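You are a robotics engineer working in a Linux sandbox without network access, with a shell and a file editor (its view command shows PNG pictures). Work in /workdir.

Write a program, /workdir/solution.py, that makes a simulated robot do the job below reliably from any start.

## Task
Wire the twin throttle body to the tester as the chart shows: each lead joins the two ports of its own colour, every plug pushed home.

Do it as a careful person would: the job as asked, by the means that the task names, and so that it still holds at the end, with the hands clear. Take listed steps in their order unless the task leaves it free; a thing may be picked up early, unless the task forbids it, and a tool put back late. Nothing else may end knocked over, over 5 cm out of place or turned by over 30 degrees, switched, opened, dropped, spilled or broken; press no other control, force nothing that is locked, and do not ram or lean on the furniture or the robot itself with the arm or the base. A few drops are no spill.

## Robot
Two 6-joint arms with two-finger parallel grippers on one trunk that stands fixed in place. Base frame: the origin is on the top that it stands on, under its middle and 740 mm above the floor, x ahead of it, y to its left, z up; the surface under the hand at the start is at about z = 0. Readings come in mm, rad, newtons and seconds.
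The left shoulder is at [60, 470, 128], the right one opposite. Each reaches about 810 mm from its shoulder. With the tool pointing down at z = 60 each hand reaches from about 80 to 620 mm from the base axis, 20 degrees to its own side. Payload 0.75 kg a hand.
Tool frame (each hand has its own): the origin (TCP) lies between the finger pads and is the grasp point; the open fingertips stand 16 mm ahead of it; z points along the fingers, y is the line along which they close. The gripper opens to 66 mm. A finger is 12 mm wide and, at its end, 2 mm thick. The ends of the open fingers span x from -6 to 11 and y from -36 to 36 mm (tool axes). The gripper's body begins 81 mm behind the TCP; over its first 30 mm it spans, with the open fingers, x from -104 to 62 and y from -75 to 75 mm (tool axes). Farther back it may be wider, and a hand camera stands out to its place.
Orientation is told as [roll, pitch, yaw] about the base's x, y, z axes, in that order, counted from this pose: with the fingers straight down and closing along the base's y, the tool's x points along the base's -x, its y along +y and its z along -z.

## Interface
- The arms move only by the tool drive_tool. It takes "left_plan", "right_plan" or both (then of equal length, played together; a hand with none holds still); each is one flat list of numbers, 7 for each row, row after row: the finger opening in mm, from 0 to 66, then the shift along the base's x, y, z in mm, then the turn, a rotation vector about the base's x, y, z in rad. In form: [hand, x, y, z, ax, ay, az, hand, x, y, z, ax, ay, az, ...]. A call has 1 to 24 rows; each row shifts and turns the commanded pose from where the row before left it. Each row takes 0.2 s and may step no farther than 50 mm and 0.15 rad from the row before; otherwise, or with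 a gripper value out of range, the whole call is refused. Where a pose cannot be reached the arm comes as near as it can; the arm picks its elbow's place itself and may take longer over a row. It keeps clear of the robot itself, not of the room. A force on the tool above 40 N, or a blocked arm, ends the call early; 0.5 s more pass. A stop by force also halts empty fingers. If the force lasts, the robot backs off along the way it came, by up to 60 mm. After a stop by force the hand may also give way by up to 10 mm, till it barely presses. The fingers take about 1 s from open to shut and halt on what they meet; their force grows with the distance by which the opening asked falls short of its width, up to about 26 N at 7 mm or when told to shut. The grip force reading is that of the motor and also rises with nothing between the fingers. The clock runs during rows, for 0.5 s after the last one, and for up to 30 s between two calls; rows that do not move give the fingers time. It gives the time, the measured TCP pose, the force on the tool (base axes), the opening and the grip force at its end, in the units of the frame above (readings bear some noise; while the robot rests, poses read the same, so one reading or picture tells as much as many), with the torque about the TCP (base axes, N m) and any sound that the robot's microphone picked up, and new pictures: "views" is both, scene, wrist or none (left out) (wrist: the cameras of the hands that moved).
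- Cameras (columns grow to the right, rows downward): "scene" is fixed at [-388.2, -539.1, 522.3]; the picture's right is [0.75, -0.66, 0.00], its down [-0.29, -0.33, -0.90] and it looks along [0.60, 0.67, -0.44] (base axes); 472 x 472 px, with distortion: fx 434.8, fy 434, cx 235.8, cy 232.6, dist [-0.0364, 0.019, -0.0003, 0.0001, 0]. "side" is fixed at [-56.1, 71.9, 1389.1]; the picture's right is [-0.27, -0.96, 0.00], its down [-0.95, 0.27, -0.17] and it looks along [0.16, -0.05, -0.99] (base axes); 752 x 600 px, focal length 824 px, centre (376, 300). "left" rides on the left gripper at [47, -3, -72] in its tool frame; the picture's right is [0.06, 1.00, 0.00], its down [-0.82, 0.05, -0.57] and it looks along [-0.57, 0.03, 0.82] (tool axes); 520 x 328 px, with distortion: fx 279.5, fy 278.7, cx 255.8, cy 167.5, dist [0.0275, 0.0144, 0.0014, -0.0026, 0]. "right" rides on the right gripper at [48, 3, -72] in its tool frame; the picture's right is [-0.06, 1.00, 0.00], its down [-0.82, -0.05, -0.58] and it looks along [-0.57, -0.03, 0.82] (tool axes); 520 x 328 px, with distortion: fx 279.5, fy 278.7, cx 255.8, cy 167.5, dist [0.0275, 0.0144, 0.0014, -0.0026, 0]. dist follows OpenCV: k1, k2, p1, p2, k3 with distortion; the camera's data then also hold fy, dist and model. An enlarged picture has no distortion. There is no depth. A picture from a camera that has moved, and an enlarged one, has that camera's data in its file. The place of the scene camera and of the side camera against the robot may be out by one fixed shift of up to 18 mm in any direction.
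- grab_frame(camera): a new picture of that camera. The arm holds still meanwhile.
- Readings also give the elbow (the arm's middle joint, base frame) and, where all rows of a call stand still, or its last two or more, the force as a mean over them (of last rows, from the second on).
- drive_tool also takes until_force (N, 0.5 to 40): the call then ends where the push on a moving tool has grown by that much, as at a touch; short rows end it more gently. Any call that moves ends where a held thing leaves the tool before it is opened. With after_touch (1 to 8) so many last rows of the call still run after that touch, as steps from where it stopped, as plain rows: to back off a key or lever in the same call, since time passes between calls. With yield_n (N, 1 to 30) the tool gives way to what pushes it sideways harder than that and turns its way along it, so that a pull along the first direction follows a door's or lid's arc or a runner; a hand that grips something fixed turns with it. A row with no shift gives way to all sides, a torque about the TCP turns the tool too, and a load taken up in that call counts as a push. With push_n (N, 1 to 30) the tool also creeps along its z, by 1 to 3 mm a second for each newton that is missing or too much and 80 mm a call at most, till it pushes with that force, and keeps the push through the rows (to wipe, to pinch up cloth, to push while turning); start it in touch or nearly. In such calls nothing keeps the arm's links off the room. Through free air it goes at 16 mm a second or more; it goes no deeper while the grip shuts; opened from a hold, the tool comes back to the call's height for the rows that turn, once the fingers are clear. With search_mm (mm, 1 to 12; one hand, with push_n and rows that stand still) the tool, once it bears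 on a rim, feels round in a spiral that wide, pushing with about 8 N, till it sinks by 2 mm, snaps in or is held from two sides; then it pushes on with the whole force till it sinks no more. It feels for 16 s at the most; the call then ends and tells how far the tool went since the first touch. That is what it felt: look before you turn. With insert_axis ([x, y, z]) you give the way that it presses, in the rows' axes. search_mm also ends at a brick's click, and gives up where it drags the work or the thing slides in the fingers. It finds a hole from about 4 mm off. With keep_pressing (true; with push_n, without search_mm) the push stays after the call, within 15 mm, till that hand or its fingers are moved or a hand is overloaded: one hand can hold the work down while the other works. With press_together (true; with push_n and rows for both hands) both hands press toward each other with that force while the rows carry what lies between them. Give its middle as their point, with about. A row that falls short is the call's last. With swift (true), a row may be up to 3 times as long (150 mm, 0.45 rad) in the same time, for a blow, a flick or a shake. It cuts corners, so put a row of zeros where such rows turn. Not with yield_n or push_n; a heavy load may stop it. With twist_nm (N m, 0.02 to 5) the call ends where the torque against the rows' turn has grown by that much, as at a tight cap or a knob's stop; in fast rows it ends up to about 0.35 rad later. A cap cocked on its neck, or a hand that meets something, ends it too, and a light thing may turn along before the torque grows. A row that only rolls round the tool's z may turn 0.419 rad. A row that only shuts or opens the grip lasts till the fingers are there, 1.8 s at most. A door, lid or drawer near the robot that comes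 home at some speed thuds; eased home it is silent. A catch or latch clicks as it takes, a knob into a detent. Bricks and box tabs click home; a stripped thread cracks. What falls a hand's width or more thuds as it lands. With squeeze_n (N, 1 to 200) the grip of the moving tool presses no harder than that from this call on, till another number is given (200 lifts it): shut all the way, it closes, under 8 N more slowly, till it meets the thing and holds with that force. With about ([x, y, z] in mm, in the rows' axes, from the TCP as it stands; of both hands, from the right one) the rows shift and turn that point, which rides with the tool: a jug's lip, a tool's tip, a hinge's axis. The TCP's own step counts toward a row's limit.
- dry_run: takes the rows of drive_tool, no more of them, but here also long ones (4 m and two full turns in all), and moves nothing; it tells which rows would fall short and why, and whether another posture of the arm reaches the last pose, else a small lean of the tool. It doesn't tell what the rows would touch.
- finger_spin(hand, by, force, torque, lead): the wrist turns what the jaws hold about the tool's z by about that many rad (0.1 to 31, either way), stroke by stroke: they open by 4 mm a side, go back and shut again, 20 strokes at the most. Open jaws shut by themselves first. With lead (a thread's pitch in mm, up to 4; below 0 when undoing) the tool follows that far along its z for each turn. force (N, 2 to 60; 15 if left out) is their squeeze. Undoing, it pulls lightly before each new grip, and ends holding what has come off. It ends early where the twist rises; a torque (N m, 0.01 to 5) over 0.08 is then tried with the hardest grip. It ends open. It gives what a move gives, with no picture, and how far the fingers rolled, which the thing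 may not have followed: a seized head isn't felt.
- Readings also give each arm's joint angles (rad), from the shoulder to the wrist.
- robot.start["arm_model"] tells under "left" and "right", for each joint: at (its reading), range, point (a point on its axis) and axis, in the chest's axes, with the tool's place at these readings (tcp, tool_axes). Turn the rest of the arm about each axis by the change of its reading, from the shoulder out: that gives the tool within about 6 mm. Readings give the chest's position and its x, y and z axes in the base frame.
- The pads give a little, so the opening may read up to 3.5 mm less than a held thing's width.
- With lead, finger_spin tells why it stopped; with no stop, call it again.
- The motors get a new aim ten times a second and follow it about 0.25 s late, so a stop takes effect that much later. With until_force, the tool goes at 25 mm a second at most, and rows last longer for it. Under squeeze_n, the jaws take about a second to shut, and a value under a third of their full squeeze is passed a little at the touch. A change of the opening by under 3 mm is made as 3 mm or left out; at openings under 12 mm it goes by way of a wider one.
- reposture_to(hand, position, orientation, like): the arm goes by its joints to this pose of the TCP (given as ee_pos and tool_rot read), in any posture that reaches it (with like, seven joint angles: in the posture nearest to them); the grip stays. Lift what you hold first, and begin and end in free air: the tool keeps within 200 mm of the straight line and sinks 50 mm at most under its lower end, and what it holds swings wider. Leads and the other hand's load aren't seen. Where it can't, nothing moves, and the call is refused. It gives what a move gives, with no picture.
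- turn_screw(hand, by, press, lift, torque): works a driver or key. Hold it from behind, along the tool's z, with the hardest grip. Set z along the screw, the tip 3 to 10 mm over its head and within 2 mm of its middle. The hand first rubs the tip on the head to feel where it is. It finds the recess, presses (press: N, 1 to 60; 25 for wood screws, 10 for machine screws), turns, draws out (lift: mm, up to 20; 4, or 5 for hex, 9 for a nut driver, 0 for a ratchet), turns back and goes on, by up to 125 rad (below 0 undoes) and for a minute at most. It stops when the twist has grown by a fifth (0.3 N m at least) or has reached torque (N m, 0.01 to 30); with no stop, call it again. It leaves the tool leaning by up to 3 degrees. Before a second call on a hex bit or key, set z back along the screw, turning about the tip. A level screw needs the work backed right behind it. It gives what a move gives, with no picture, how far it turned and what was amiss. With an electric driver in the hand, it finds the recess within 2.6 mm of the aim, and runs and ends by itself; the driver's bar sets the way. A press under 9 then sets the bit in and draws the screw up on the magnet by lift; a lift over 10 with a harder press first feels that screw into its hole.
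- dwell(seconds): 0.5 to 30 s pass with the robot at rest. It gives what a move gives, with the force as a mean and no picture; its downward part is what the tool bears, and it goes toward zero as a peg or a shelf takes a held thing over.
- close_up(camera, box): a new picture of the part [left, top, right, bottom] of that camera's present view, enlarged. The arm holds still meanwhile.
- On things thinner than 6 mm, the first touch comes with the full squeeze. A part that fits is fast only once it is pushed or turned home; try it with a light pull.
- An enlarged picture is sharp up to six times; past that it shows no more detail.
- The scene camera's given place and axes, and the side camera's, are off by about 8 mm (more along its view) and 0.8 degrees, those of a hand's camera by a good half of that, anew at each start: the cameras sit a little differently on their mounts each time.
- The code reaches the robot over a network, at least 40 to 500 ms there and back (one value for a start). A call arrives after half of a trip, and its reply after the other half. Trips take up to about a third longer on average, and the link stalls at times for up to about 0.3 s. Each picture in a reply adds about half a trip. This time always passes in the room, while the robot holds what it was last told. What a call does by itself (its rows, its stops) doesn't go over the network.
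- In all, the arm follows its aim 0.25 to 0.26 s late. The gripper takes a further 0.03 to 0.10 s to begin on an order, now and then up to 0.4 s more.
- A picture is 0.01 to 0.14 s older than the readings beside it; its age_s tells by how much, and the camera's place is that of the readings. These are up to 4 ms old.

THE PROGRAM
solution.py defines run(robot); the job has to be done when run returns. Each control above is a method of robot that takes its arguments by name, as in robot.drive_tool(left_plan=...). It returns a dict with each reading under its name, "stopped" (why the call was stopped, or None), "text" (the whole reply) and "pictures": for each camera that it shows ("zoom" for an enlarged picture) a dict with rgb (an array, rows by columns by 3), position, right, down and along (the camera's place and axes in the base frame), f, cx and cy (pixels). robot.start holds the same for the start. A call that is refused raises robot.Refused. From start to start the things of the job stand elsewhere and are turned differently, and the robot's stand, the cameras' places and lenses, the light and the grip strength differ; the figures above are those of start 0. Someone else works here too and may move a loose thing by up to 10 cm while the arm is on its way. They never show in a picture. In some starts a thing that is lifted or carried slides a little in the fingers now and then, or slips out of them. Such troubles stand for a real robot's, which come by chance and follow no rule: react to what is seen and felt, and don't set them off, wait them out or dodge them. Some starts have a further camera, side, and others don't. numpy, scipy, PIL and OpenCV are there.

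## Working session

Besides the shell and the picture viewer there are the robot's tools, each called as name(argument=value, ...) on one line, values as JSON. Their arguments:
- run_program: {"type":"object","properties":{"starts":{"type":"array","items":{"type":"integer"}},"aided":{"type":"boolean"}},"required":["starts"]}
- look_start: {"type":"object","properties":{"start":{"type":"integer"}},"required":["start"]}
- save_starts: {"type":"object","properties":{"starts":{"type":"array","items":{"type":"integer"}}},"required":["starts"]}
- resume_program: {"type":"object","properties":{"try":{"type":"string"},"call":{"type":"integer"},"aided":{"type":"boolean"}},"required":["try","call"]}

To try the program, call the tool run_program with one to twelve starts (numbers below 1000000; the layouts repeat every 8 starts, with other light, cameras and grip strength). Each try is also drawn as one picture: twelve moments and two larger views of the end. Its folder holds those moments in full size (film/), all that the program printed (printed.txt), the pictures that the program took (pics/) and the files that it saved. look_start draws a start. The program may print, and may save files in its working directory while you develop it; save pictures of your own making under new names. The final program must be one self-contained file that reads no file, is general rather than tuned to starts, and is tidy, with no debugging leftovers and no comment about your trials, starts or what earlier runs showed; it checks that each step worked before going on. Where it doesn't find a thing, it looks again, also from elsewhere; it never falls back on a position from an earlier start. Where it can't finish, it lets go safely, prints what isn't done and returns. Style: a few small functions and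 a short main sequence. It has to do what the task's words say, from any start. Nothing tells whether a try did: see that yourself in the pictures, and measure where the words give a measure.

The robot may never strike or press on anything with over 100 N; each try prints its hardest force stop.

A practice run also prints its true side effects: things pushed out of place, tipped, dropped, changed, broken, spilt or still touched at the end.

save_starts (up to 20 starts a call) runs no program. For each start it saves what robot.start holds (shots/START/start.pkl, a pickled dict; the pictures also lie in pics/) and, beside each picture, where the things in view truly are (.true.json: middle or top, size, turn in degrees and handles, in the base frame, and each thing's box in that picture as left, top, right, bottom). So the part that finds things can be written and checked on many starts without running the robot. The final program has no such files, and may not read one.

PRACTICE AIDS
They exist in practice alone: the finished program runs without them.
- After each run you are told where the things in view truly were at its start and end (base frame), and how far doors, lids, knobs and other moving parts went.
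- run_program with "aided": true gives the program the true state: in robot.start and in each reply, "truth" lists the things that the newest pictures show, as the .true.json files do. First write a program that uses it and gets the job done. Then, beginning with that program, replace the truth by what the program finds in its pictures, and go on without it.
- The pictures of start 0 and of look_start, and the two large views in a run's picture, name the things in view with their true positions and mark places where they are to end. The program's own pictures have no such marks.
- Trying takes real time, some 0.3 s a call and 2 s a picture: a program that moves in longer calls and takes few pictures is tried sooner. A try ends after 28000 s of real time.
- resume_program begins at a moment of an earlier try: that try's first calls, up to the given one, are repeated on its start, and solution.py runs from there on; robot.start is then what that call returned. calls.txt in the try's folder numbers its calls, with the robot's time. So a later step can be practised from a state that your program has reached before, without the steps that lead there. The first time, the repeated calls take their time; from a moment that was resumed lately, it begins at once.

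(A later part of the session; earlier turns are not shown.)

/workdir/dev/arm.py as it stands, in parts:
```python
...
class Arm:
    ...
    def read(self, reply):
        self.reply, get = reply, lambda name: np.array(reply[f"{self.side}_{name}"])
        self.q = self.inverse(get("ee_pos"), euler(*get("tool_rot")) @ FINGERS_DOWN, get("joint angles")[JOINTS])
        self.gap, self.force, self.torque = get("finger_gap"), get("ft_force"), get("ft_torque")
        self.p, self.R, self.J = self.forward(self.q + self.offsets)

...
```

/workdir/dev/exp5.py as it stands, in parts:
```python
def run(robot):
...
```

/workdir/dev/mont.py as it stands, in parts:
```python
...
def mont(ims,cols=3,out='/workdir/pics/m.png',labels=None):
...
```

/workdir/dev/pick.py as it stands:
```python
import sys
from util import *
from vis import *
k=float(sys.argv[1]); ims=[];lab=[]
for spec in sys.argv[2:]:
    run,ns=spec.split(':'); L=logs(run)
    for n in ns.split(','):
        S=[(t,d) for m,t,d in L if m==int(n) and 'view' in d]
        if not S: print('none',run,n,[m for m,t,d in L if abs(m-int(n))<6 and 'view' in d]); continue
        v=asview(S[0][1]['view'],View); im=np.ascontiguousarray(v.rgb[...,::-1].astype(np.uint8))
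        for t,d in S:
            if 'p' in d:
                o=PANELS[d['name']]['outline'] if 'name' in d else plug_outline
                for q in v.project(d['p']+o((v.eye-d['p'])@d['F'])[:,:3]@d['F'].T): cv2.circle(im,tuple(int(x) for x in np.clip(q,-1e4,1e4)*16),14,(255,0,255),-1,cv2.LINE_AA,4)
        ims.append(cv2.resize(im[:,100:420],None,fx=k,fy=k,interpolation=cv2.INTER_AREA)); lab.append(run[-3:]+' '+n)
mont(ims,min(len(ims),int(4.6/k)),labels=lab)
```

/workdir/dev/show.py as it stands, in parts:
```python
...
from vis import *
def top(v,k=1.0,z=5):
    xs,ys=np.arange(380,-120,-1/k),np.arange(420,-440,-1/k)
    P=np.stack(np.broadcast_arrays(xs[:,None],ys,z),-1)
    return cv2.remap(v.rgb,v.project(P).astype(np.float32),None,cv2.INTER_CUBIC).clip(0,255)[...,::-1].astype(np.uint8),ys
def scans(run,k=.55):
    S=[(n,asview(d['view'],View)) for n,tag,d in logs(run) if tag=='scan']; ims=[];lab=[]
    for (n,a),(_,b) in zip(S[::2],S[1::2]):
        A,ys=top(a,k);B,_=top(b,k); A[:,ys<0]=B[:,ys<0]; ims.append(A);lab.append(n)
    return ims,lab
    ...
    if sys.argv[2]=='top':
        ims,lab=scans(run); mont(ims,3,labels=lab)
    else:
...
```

```bash
cd /workdir/dev; python3 - <<'E'
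s=open('show.py').read()
s=s.replace("np.arange(380,-120,-1/k),np.arange(420,-440,-1/k)","np.arange(350,-40,-1/k),np.arange(yc+330,yc-330,-1/k)").replace("def top(v,k=1.0,z=5)","def top(v,k=1.0,yc=0,z=5)")
s=s.replace("A,ys=top(a,k);B,_=top(b,k)","yc={0:-25,3:-25,5:-25,1:-125,6:-125,7:-125,2:75,4:75}[int(run.split('start')[1])%8];A,ys=top(a,k,yc);B,_=top(b,k,yc)")
s=s.replace("ims,lab=scans(run); mont(ims,3,labels=lab)","S=[scans(r,.45) for r in run.split(',')]; mont(sum((s[0] for s in S),[]),5,labels=sum((s[1] for s in S),[]))")
open('show.py','w').write(s)
E
python3 show.py 013_start3,013_start6,013_start2 top
```

```text
(no output)
```

View /workdir/pics/m.png

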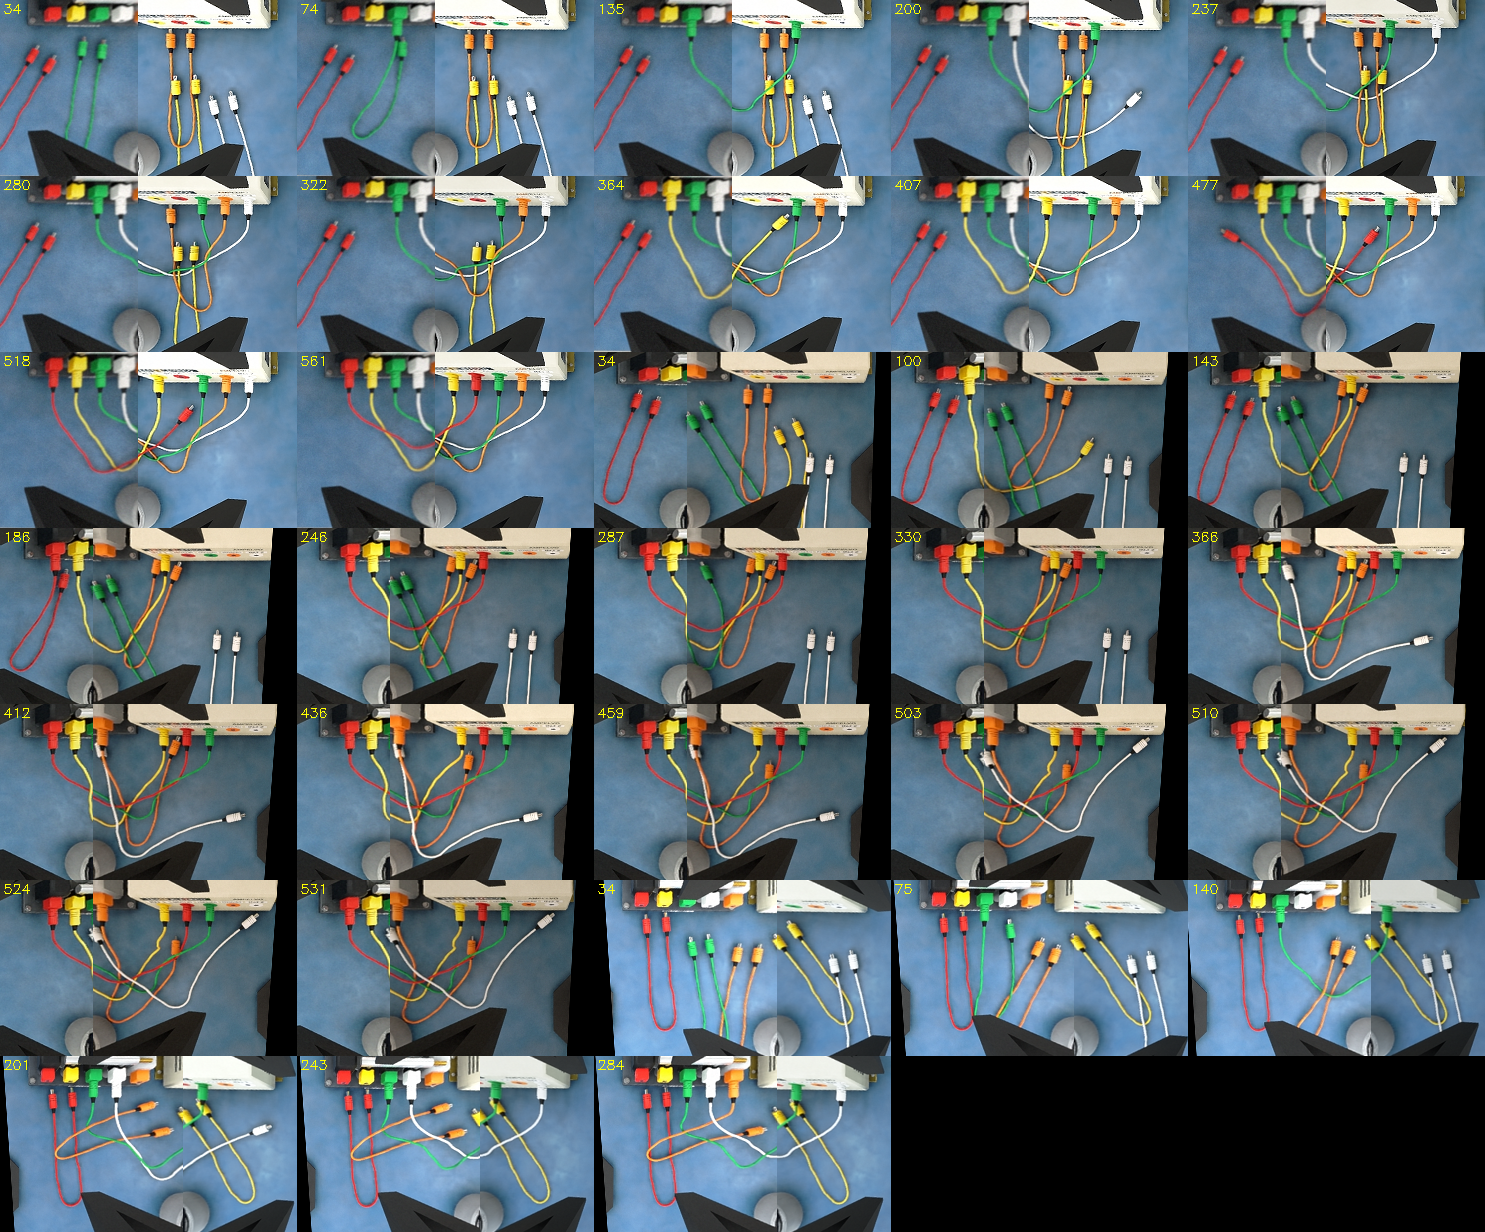

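```bash
cd /workdir/dev; r(){ awk -v a=$2 -v b=$3 '{n=substr($1,2)+0} n>=a&&n<=b' ../runs/$1/dbg.txt | grep -v TEXT | cut -c1-150; }; r 013_start6 476 483 | grep port;  r 013_start2 140 186 | grep -E "spot|gaze|gap|held"; python3 pick.py 0.8 013_start6:478,480,482,498 013_start0:484,486 013_start2:164,165,166,177,178,179,180,181,182,183,184,185 | grep -v none
```

```text
#478 port [ 0.9   0.58 -0.18] [-0.   -0.17 -0.01] 0.14 plug at [-32.95  -1.55  -1.69] F [ 0.5 -0.6 -2.9]
#480 port [-0.47 -0.24 -0.27] [0.   0.04 0.07] 0.12 plug at [-23.2    1.82  -1.69] F [-4.8 -1.3 -0.9]
#482 port [ 0.05 -0.19  0.09] [ 0.    0.01 -0.05] 0.14 plug at [-16.33   1.11  -0.72] F [-4.5 -1.7 -1.5]
#140 spot [130.   0.   8.] -3.98
#142 gaze [ 160. -128.    8.] [(array([ 160., -126.,    8.]), 1.0)]
#149 gap 14.3
#151 held [-20.77  -0.02  15.69] [-56.32   0.28  10.55] 0.97 14.3
#159 gaze [130.   0.   8.] [(array([130.,   6.,   8.]), 1.0)]
#172 gap 14.6
#174 held [-20.39   0.27  15.88] [-56.36   0.27  10.34] 0.91 14.6
#180 held [-20.29   0.27  15.75] [-56.37   0.35  10.26] 0.91 14.6
#182 held [-20.29   0.25  15.68] [-56.39   0.34  10.14] 0.88 14.6
#184 held [-20.32   0.26  15.79] [-56.36   0.4   10.33] 0.87 14.6
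#186 held [-20.23   0.25  15.71] [-56.36   0.34  10.34] 0.8 14.6
```

View /workdir/pics/m.png

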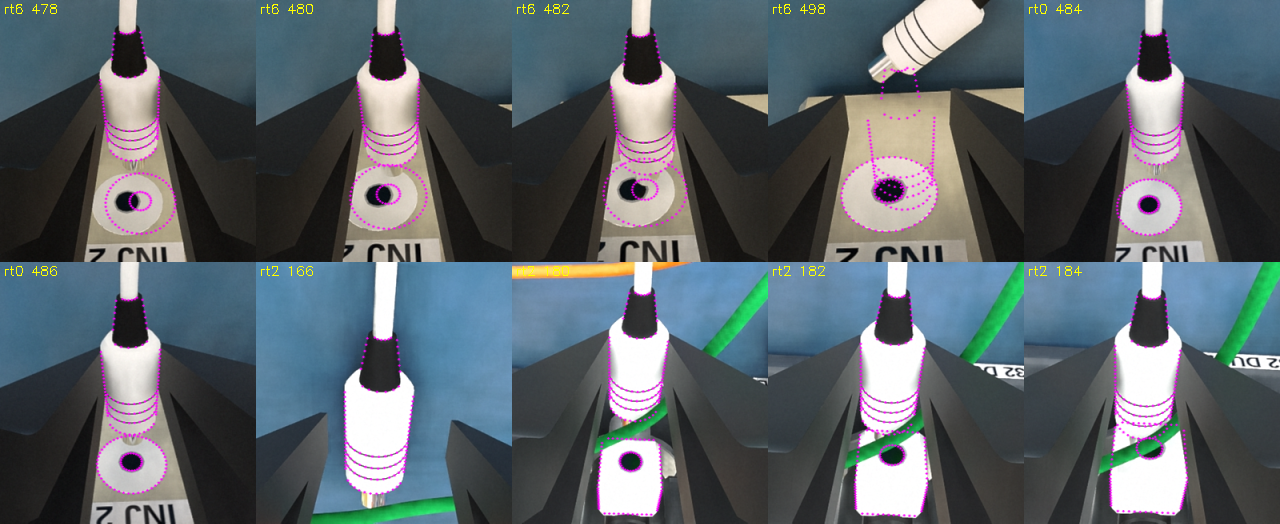

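```bash
cd /workdir/dev && ls -la && cat vis.py
```

```text
total 287136
drwxr-xr-x 3 agent agent      4096 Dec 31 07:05 .
drwxr-xr-x 7 agent agent      4096 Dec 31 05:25 ..
-rw-r--r-- 1 agent agent      7907 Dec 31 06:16 arm.py
-rw-r--r-- 1 agent agent      3034 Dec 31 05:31 base.py
-rw-r--r-- 1 agent agent      1362 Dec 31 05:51 dbg.py
-rw-r--r-- 1 agent agent      3714 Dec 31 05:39 exp1.py
-rw-r--r-- 1 agent agent      2470 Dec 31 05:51 exp2.py
-rw-r--r-- 1 agent agent      1098 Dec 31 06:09 exp3.py
-rw-r--r-- 1 agent agent      1066 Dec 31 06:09 exp4.py
-rw-r--r-- 1 agent agent      1163 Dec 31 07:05 exp5.py
-rw-r--r-- 1 agent agent      1823 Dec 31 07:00 fr.py
-rw-r--r-- 1 agent agent       740 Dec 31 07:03 fr2.py
-rw-r--r-- 1 agent agent     11529 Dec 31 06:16 job.py
-rw-r--r-- 1 agent agent       187 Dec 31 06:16 mk.sh
-rw-r--r-- 1 agent agent      1504 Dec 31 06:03 model6.py
-rw-r--r-- 1 agent agent       698 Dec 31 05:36 mont.py
drwxr-xr-x 2 agent agent      4096 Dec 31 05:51 old
-rw-r--r-- 1 agent agent       908 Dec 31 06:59 pick.py
-rw-r--r-- 1 agent agent       978 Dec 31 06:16 plan_test.py
-rw-r--r-- 1 agent agent      1716 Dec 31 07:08 show.py
-rw-r--r-- 1 agent agent      1398 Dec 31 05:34 t1.py
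-rw-r--r-- 1 agent agent       852 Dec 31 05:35 t2.py
-rw-r--r-- 1 agent agent      2127 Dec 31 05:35 t3.py
-rw-r--r-- 1 agent agent      2124 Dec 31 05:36 t4.py
-rw-r--r-- 1 agent agent       494 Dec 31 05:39 t5.py
-rw-r--r-- 1 agent agent      2681 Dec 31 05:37 t6.py
-rw-r--r-- 1 agent agent       762 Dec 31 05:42 t7.py
-rw-r--r-- 1 agent agent      1334 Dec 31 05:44 t8.py
-rw-r--r-- 1 agent agent      1242 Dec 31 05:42 util.py
-rw-r--r-- 1 agent agent 293875919 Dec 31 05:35 views6.pkl
-rw-r--r-- 1 agent agent     11817 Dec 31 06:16 vis.py
"""Wires the twin throttle body to the tester. Lengths are in mm, angles in rad, forces in N.

A pose is a point p and a rotation F (R for a hand). A plug's pose lies on its front face with x
along the pin; a port's pose lies on its face with x into the hole: at home the two coincide.
"""
from dataclasses import dataclass
from itertools import permutations, product

import cv2
import numpy as np
from numpy.linalg import norm
from scipy.optimize import least_squares
from scipy.spatial.transform import Rotation

COLOURS = ("red", "orange", "yellow", "green", "white")
FINGERS_DOWN = np.diag([-1.0, 1.0, -1.0])
def turn(v): return Rotation.from_rotvec(v).as_matrix()
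def rotvec(R): return Rotation.from_matrix(R).as_rotvec()
def unit(v): return v / norm(v, axis=-1, keepdims=True)
def euler(*a): return Rotation.from_euler("xyz", a).as_matrix()
def heading(R): return np.arctan2(R[1, 0], R[0, 0])
def grid(*axes): return np.array(list(product(*axes)), float)

class View:
    def __init__(self, picture, shift=0.0):
        self.rgb = picture["rgb"].astype(np.float32)
        self.eye = picture["position"] + shift
        self.axes = np.array([picture[k] for k in ("right", "down", "along")])
        self.f, self.centre = picture["f"], np.array([picture["cx"], picture["cy"]])
    def project(self, points):
        local = (points - self.eye) @ self.axes.T
        return self.centre + self.f * local[..., :2] / np.maximum(local[..., 2:], 1.0)
    def ray(self, px):
        px = (np.asarray(px, float) - self.centre) / self.f
        return unit(px @ self.axes[:2] + self.axes[2])
    def at_height(self, px, z):
        ray = self.ray(px)
        return self.eye + ray * (z - self.eye[2]) / ray[..., 2:]

def sample(image, px):
    flat = px.reshape(-1, px.shape[-2], 2).astype(np.float32)
    parts = [cv2.remap(image, flat[i:i + 30000], None, cv2.INTER_LINEAR, borderMode=cv2.BORDER_REPLICATE) for i in range(0, len(flat), 30000)]
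    return np.concatenate(parts).reshape(px.shape[:-1] + image.shape[2:])


def colour_masks(rgb):
    hue, sat, val = cv2.split(cv2.cvtColor(cv2.GaussianBlur(rgb, (0, 0), 0.6) / 255, cv2.COLOR_RGB2HSV))
    bluish = (hue > 180) & (hue < 250)
    table = bluish & (sat > 0.2) & (val > 0.25)
    level, tint = (np.median(val[table]), np.median(sat[table])) if table.mean() > 0.05 else (0.55, 0.45)
    vivid = (sat > 0.42) & (val > 0.55 * level)
    split = np.where(val > 0.97, 46, 38)
    white = (sat < np.where(bluish, 0.55 * tint, 0.3)) & (val > min(1.1 * level, 0.85))
    masks = dict(table=table & ~white, white=white, dark=(val < 0.62 * level) & (sat * val < 0.22 * level),
                 red=vivid & ((hue > 335) | (hue < 12)), orange=vivid & (hue >= 12) & (hue < split),
                 yellow=vivid & (hue >= split) & (hue < 75), green=vivid & (hue > 100) & (hue < 172))
    return {k: m.astype(np.float32) for k, m in masks.items()}, level

def camera_error(views, p, R):
    light = np.sort([v.rgb.max(2) / 255 / colour_masks(v.rgb)[1] for v in views], 0)[-2]
    light = cv2.resize(np.minimum(light, 1), None, fx=4, fy=4, interpolation=cv2.INTER_CUBIC)
    _, labels, stats, _ = cv2.connectedComponentsWithStats((light < 0.66).astype(np.uint8))
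    fingers = sorted(1 + np.argsort(stats[1:, 4])[-2:], key=lambda k: stats[k, 0])
    A, b = np.zeros((3, 3)), np.zeros(3)
    for k, inward in zip(fingers, (1, -1)):
        y, x = np.nonzero(labels == k)
        corner = np.argsort(inward * x - y)[-12:]
        ray = views[0].ray([(x[corner].mean() - 1.5) / 4 + 0.8 * inward, (y[corner].mean() - 1.5) / 4 - 0.8]) @ R
        across = np.eye(3) - np.outer(ray, ray)
        A, b = A + across, b + across @ [6, -33 * inward, 16]
    return np.linalg.solve(A, b) - (views[0].eye - p) @ R

@dataclass(eq=False)
class Plug:
    colour: str
    p: np.ndarray
    F: np.ndarray
    score: float = 1.0

    @property
    def middle(self):
        return self.p - 15 * self.F[:, 0]

def find_plugs(view, colours=COLOURS, z=8.0):
    masks = colour_masks(view.rgb)[0]
    xs, ys = np.arange(0, 460, 2.0), np.arange(-520, 520, 2.0)
    plane = np.stack(np.broadcast_arrays(xs[:, None], ys, z), -1)
    px = view.project(plane).astype(np.float32)
    top = {k: cv2.remap(m, px, None, cv2.INTER_LINEAR) for k, m in masks.items()}
    yaws = np.radians(np.arange(0, 360, 7.5))
    spin = np.array([euler(0, 0, a)[:, :2] for a in yaws])
    found = []
    for colour in colours:
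        spots = plane[(cv2.blur(top[colour], (9, 9)) > 0.5) & (cv2.blur(top[colour], (25, 25)) < 0.7) & (cv2.blur(top["table"], (31, 31)) > 0.1)]
        if not len(spots):
            continue
        def share(name, offsets):
            points = spots[:, None, None] + (spin @ offsets.T).transpose(0, 2, 1)
            return sample(np.pad(masks[name], 1), view.project(points) + 1).mean(-1)
        body = share(colour, grid(range(-12, 13, 6), (-5.5, 0, 5.5)))
        around = share(colour, np.r_[grid((-12, -4, 4, 12), (-11.5, 11.5)), grid((-22, 22), (-6, 6))])
        boot = share("dark", grid((-20, -23), (-1, 1)))
        cord = share(colour, grid((-31, -35, -39), (-0.7, 0.7)))
        beside = share("dark", grid((-21, -25), (-9, 9)))
        score = 0.55 * body - 0.4 * around + 0.3 * boot + 0.15 * cord - 0.1 * beside
        while score.max() > 0.6:
            i, j = np.unravel_index(score.argmax(), score.shape)
            found.append(Plug(colour, spots[i] + 15 * spin[j, :, 0], euler(0, 0, yaws[j]), score[i, j]))
            score[norm(spots - spots[i], axis=1) < 14] = 0
    return found

def line(a, b, n, kind=0):
    a, b = np.array(a, float), np.array(b, float)
    return np.c_[a + np.outer((np.arange(n) + 0.5) / n, b - a), np.tile([*unit(b - a), kind], (n, 1))]

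def arc(x, r, angles, kind=0):
    s, c, o = np.sin(angles), np.cos(angles), np.ones(len(angles))
    return np.c_[x * o, r * s, r * c, 0 * o, c, -s, kind * o]

G = dict(r1=6.44, r2=10.4, r3=14.36, L=30.8, boot=41.6, rb0=4.8, rb1=3.0, disc=13.75, hole=4.2, cube=12., deep=21.4, cc=1.5, tall=12., hx=-0.35, cord=2.)
def plug_outline(eye):
    up = np.arctan2(eye[1], eye[2])
    rim = np.arccos(8 / np.hypot(eye[1], eye[2]))
    top = up + np.linspace(-1.1, 1.1, 12)
    parts = [arc(-G[k], 8, top, 1) for k in ("r1", "r2", "r3")]
    for a in (up - rim, up + rim):
        s, c = np.sin(a), np.cos(a)
        parts += [line([-2, 8 * s, 8 * c], [-28, 8 * s, 8 * c], 20),
                  line([-G['L']-2, (G['rb0']-.33) * s, (G['rb0']-.33) * c], [-G['boot'], G['rb1'] * s, G['rb1'] * c], 6)]
    chamfer_seen = eye[0] + np.hypot(eye[1], eye[2]) * np.cos(top - up) > 7
    parts += [arc(0, 7, top[chamfer_seen]), arc(-1, 8, top[~chamfer_seen]), arc(-G['boot'], G['cord'] if eye[0] < -42 else G['rb1'], top[1::2])]
    if eye[0] < -35:
        parts.append(arc(-G['L'], G['rb0'], top[1::2]))
    return np.vstack(parts)

ROUND = np.linspace(0, 2 * np.pi, 48, endpoint=False)
def disc_outline(eye):
    return np.vstack([arc(0, G['disc'], ROUND), arc(G['hx'], G['hole'], ROUND[::2], 2)])

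def cube_outline(eye):
    h, c, d = G['cube'], G['cc'], G['deep'] / 2
    corners = np.array([np.array([sx, sy, sz]) * ([d, h, G['tall']] - c * (1 - e)) + [d, 0, 0] for sx in (-1, 1) for sy in (-1, 1) for sz in (-1, 1) for e in np.eye(3)])
    along = unit(-eye)
    across = unit(np.cross(along, [0, 0, 1]))
    flat = (corners - eye) @ np.array([across, np.cross(along, across), along]).T
    hull = corners[cv2.convexHull((flat[:, :2] / flat[:, 2:]).astype(np.float32), returnPoints=False)[:, 0]]
    edges = [line(a, b, 11) for a, b in zip(hull, np.roll(hull, 1, 0)) if norm(b - a) > 5]
    return np.vstack(edges + [arc(G['hx'], G['hole'], ROUND[::2], 2)])

def fit_outline(view, outline, p, R, slack=(10, 0.1), reaches=(3, 2, 1.2, 0.8, 0.6, 0.6), dbg=None):
    smooth = cv2.GaussianBlur(view.rgb, (0, 0), 0.8)
    p0, R0 = p, R
    stiff = 1 / np.r_[np.ones(3) * slack[0], np.ones(3) * slack[1], 0.3]
    for reach in reaches:
        shape = outline((view.eye - p) @ R)
        arms, kind = shape[:, :3] @ R.T, shape[:, 6]
        px = view.project(p + arms)
        normal = unit(view.project(p + arms + 0.1 * shape[:, 3:6] @ R.T) - px)[:, ::-1] * [1, -1]
        scale = view.f / ((p - view.eye) @ view.axes[2])
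        span = max(reach * scale, 2.0)
        steps = np.arange(-int(2 * span) - 1, int(2 * span) + 2) / 2
        probe = lambda d: sample(smooth, px[:, None] + (steps + d)[:, None] * normal[:, None])
        jump = probe(0.8) - probe(-0.8)
        half = max(0.45 * scale, 1.5)
        groove = np.minimum(probe(half).max(-1), probe(-half).max(-1)) - probe(0).max(-1)
        outward = np.sign(((view.project(p + arms + 0.1 * np.cross(R[:, 0], shape[:, 3:6] @ R.T)) - px) * normal).sum(1))
        edge = np.choose(kind.astype(int)[:, None], [norm(jump, axis=-1), groove, jump.mean(-1) * outward[:, None]])
        best = 1 + (edge * np.exp(-0.5 * (steps / span) ** 2))[:, 1:-1].argmax(1)
        a, b, c = (edge[np.arange(len(px)), best + k] for k in (-1, 0, 1))
        offset = steps[best] + 0.5 * np.clip(0.5 * (c - a) / np.maximum(2 * b - a - c, 1e-3), -1.5, 1.5)
        seen = (b > 6) & (px > 2).all(1) & (px < np.array(view.rgb.shape[1::-1]) - 3).all(1)
        moves = [np.tile(e, (len(px), 1)) for e in np.eye(3)] + [np.cross(e, arms) for e in R.T]
        J = np.array([((view.project(p + arms + 1e-3 * m) - px) * normal).sum(1) / 1e-3 for m in moves] + [(kind == 2) * outward * scale]).T
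        drift = np.r_[p - p0, Rotation.from_matrix(R0.T @ R).as_rotvec(), 0]
        noise, x = max(0.25 * span, 0.5), np.zeros(7)
        for k in range(6):
            w = seen * np.minimum(b / 20, 1) / (1 + ((offset - J @ x) / (noise if k else 3 * noise)) ** 2) ** 2 / (2 * noise) ** 2
            H = J.T @ (w[:, None] * J) + np.diag(stiff ** 2)
            x = np.linalg.solve(H, J.T @ (w * offset) - stiff ** 2 * drift)
        p, R = p + x[:3], R @ turn(x[3:6])
    good = seen & (abs(offset - J @ x) < max(0.25 * scale, 1.0))
    if dbg is not None: dbg.update(px=px + normal * (J @ x)[:, None], hit=px + normal * offset[:, None], good=good, res=(offset - J @ x) / scale, shape=shape, normal=normal, cov=np.linalg.inv(H), grow=x[6])
    return p, R, good.mean()

PANELS = dict(throttle=dict(order=("red", "yellow", "green", "white", "orange"), pitch=45., height=55., outline=cube_outline, inset=10),
              tester=dict(order=("yellow", "red", "green", "orange", "white"), pitch=45., height=55., outline=disc_outline, inset=0))
def blobs(view, mask, z):
    out = []
    for contour in cv2.findContours(mask.astype(np.uint8), cv2.RETR_EXTERNAL, cv2.CHAIN_APPROX_SIMPLE)[0]:
        m = cv2.moments(contour)
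        if m["m00"] > 25:
            p = view.at_height([m["m10"] / m["m00"], m["m01"] / m["m00"]], z)
            depth = (p - view.eye) @ view.axes[2]
            if depth > 0 and 200 < p[0] < 500 and 80 < m["m00"] * (depth / view.f) ** 2 < 1600:
                out.append(p)
    return out

def find_ports(view, panel):
    masks = colour_masks(view.rgb)[0]
    spots = [(i, p) for i, c in enumerate(panel["order"]) if c != "white" for p in blobs(view, masks[c], panel["height"])]
    best = []
    for i, a in spots:
        for j, b in spots:
            step = (b - a) / max(j - i, 1)
            if j > i + 1 and abs(norm(step) / panel["pitch"] - 1) < 0.3 and step[1] < -abs(step[0]):
                row = [(k, p) for k, p in spots if norm(a + (k - i) * step - p) < 5]
                if len(row) > max(len(best), 2):
                    best, R, size = row, euler(0, 0, np.arctan2(step[0], -step[1])), norm(step) / panel["pitch"]
    out = []
    for k, p in best:
        d = {}
        p, R1, q = fit_outline(view, panel["outline"], view.eye + (p - view.eye) / size - panel["inset"] * R[:, 0], R, dbg=d)
        out.append((k, p, R1, q, d))
    return out
```

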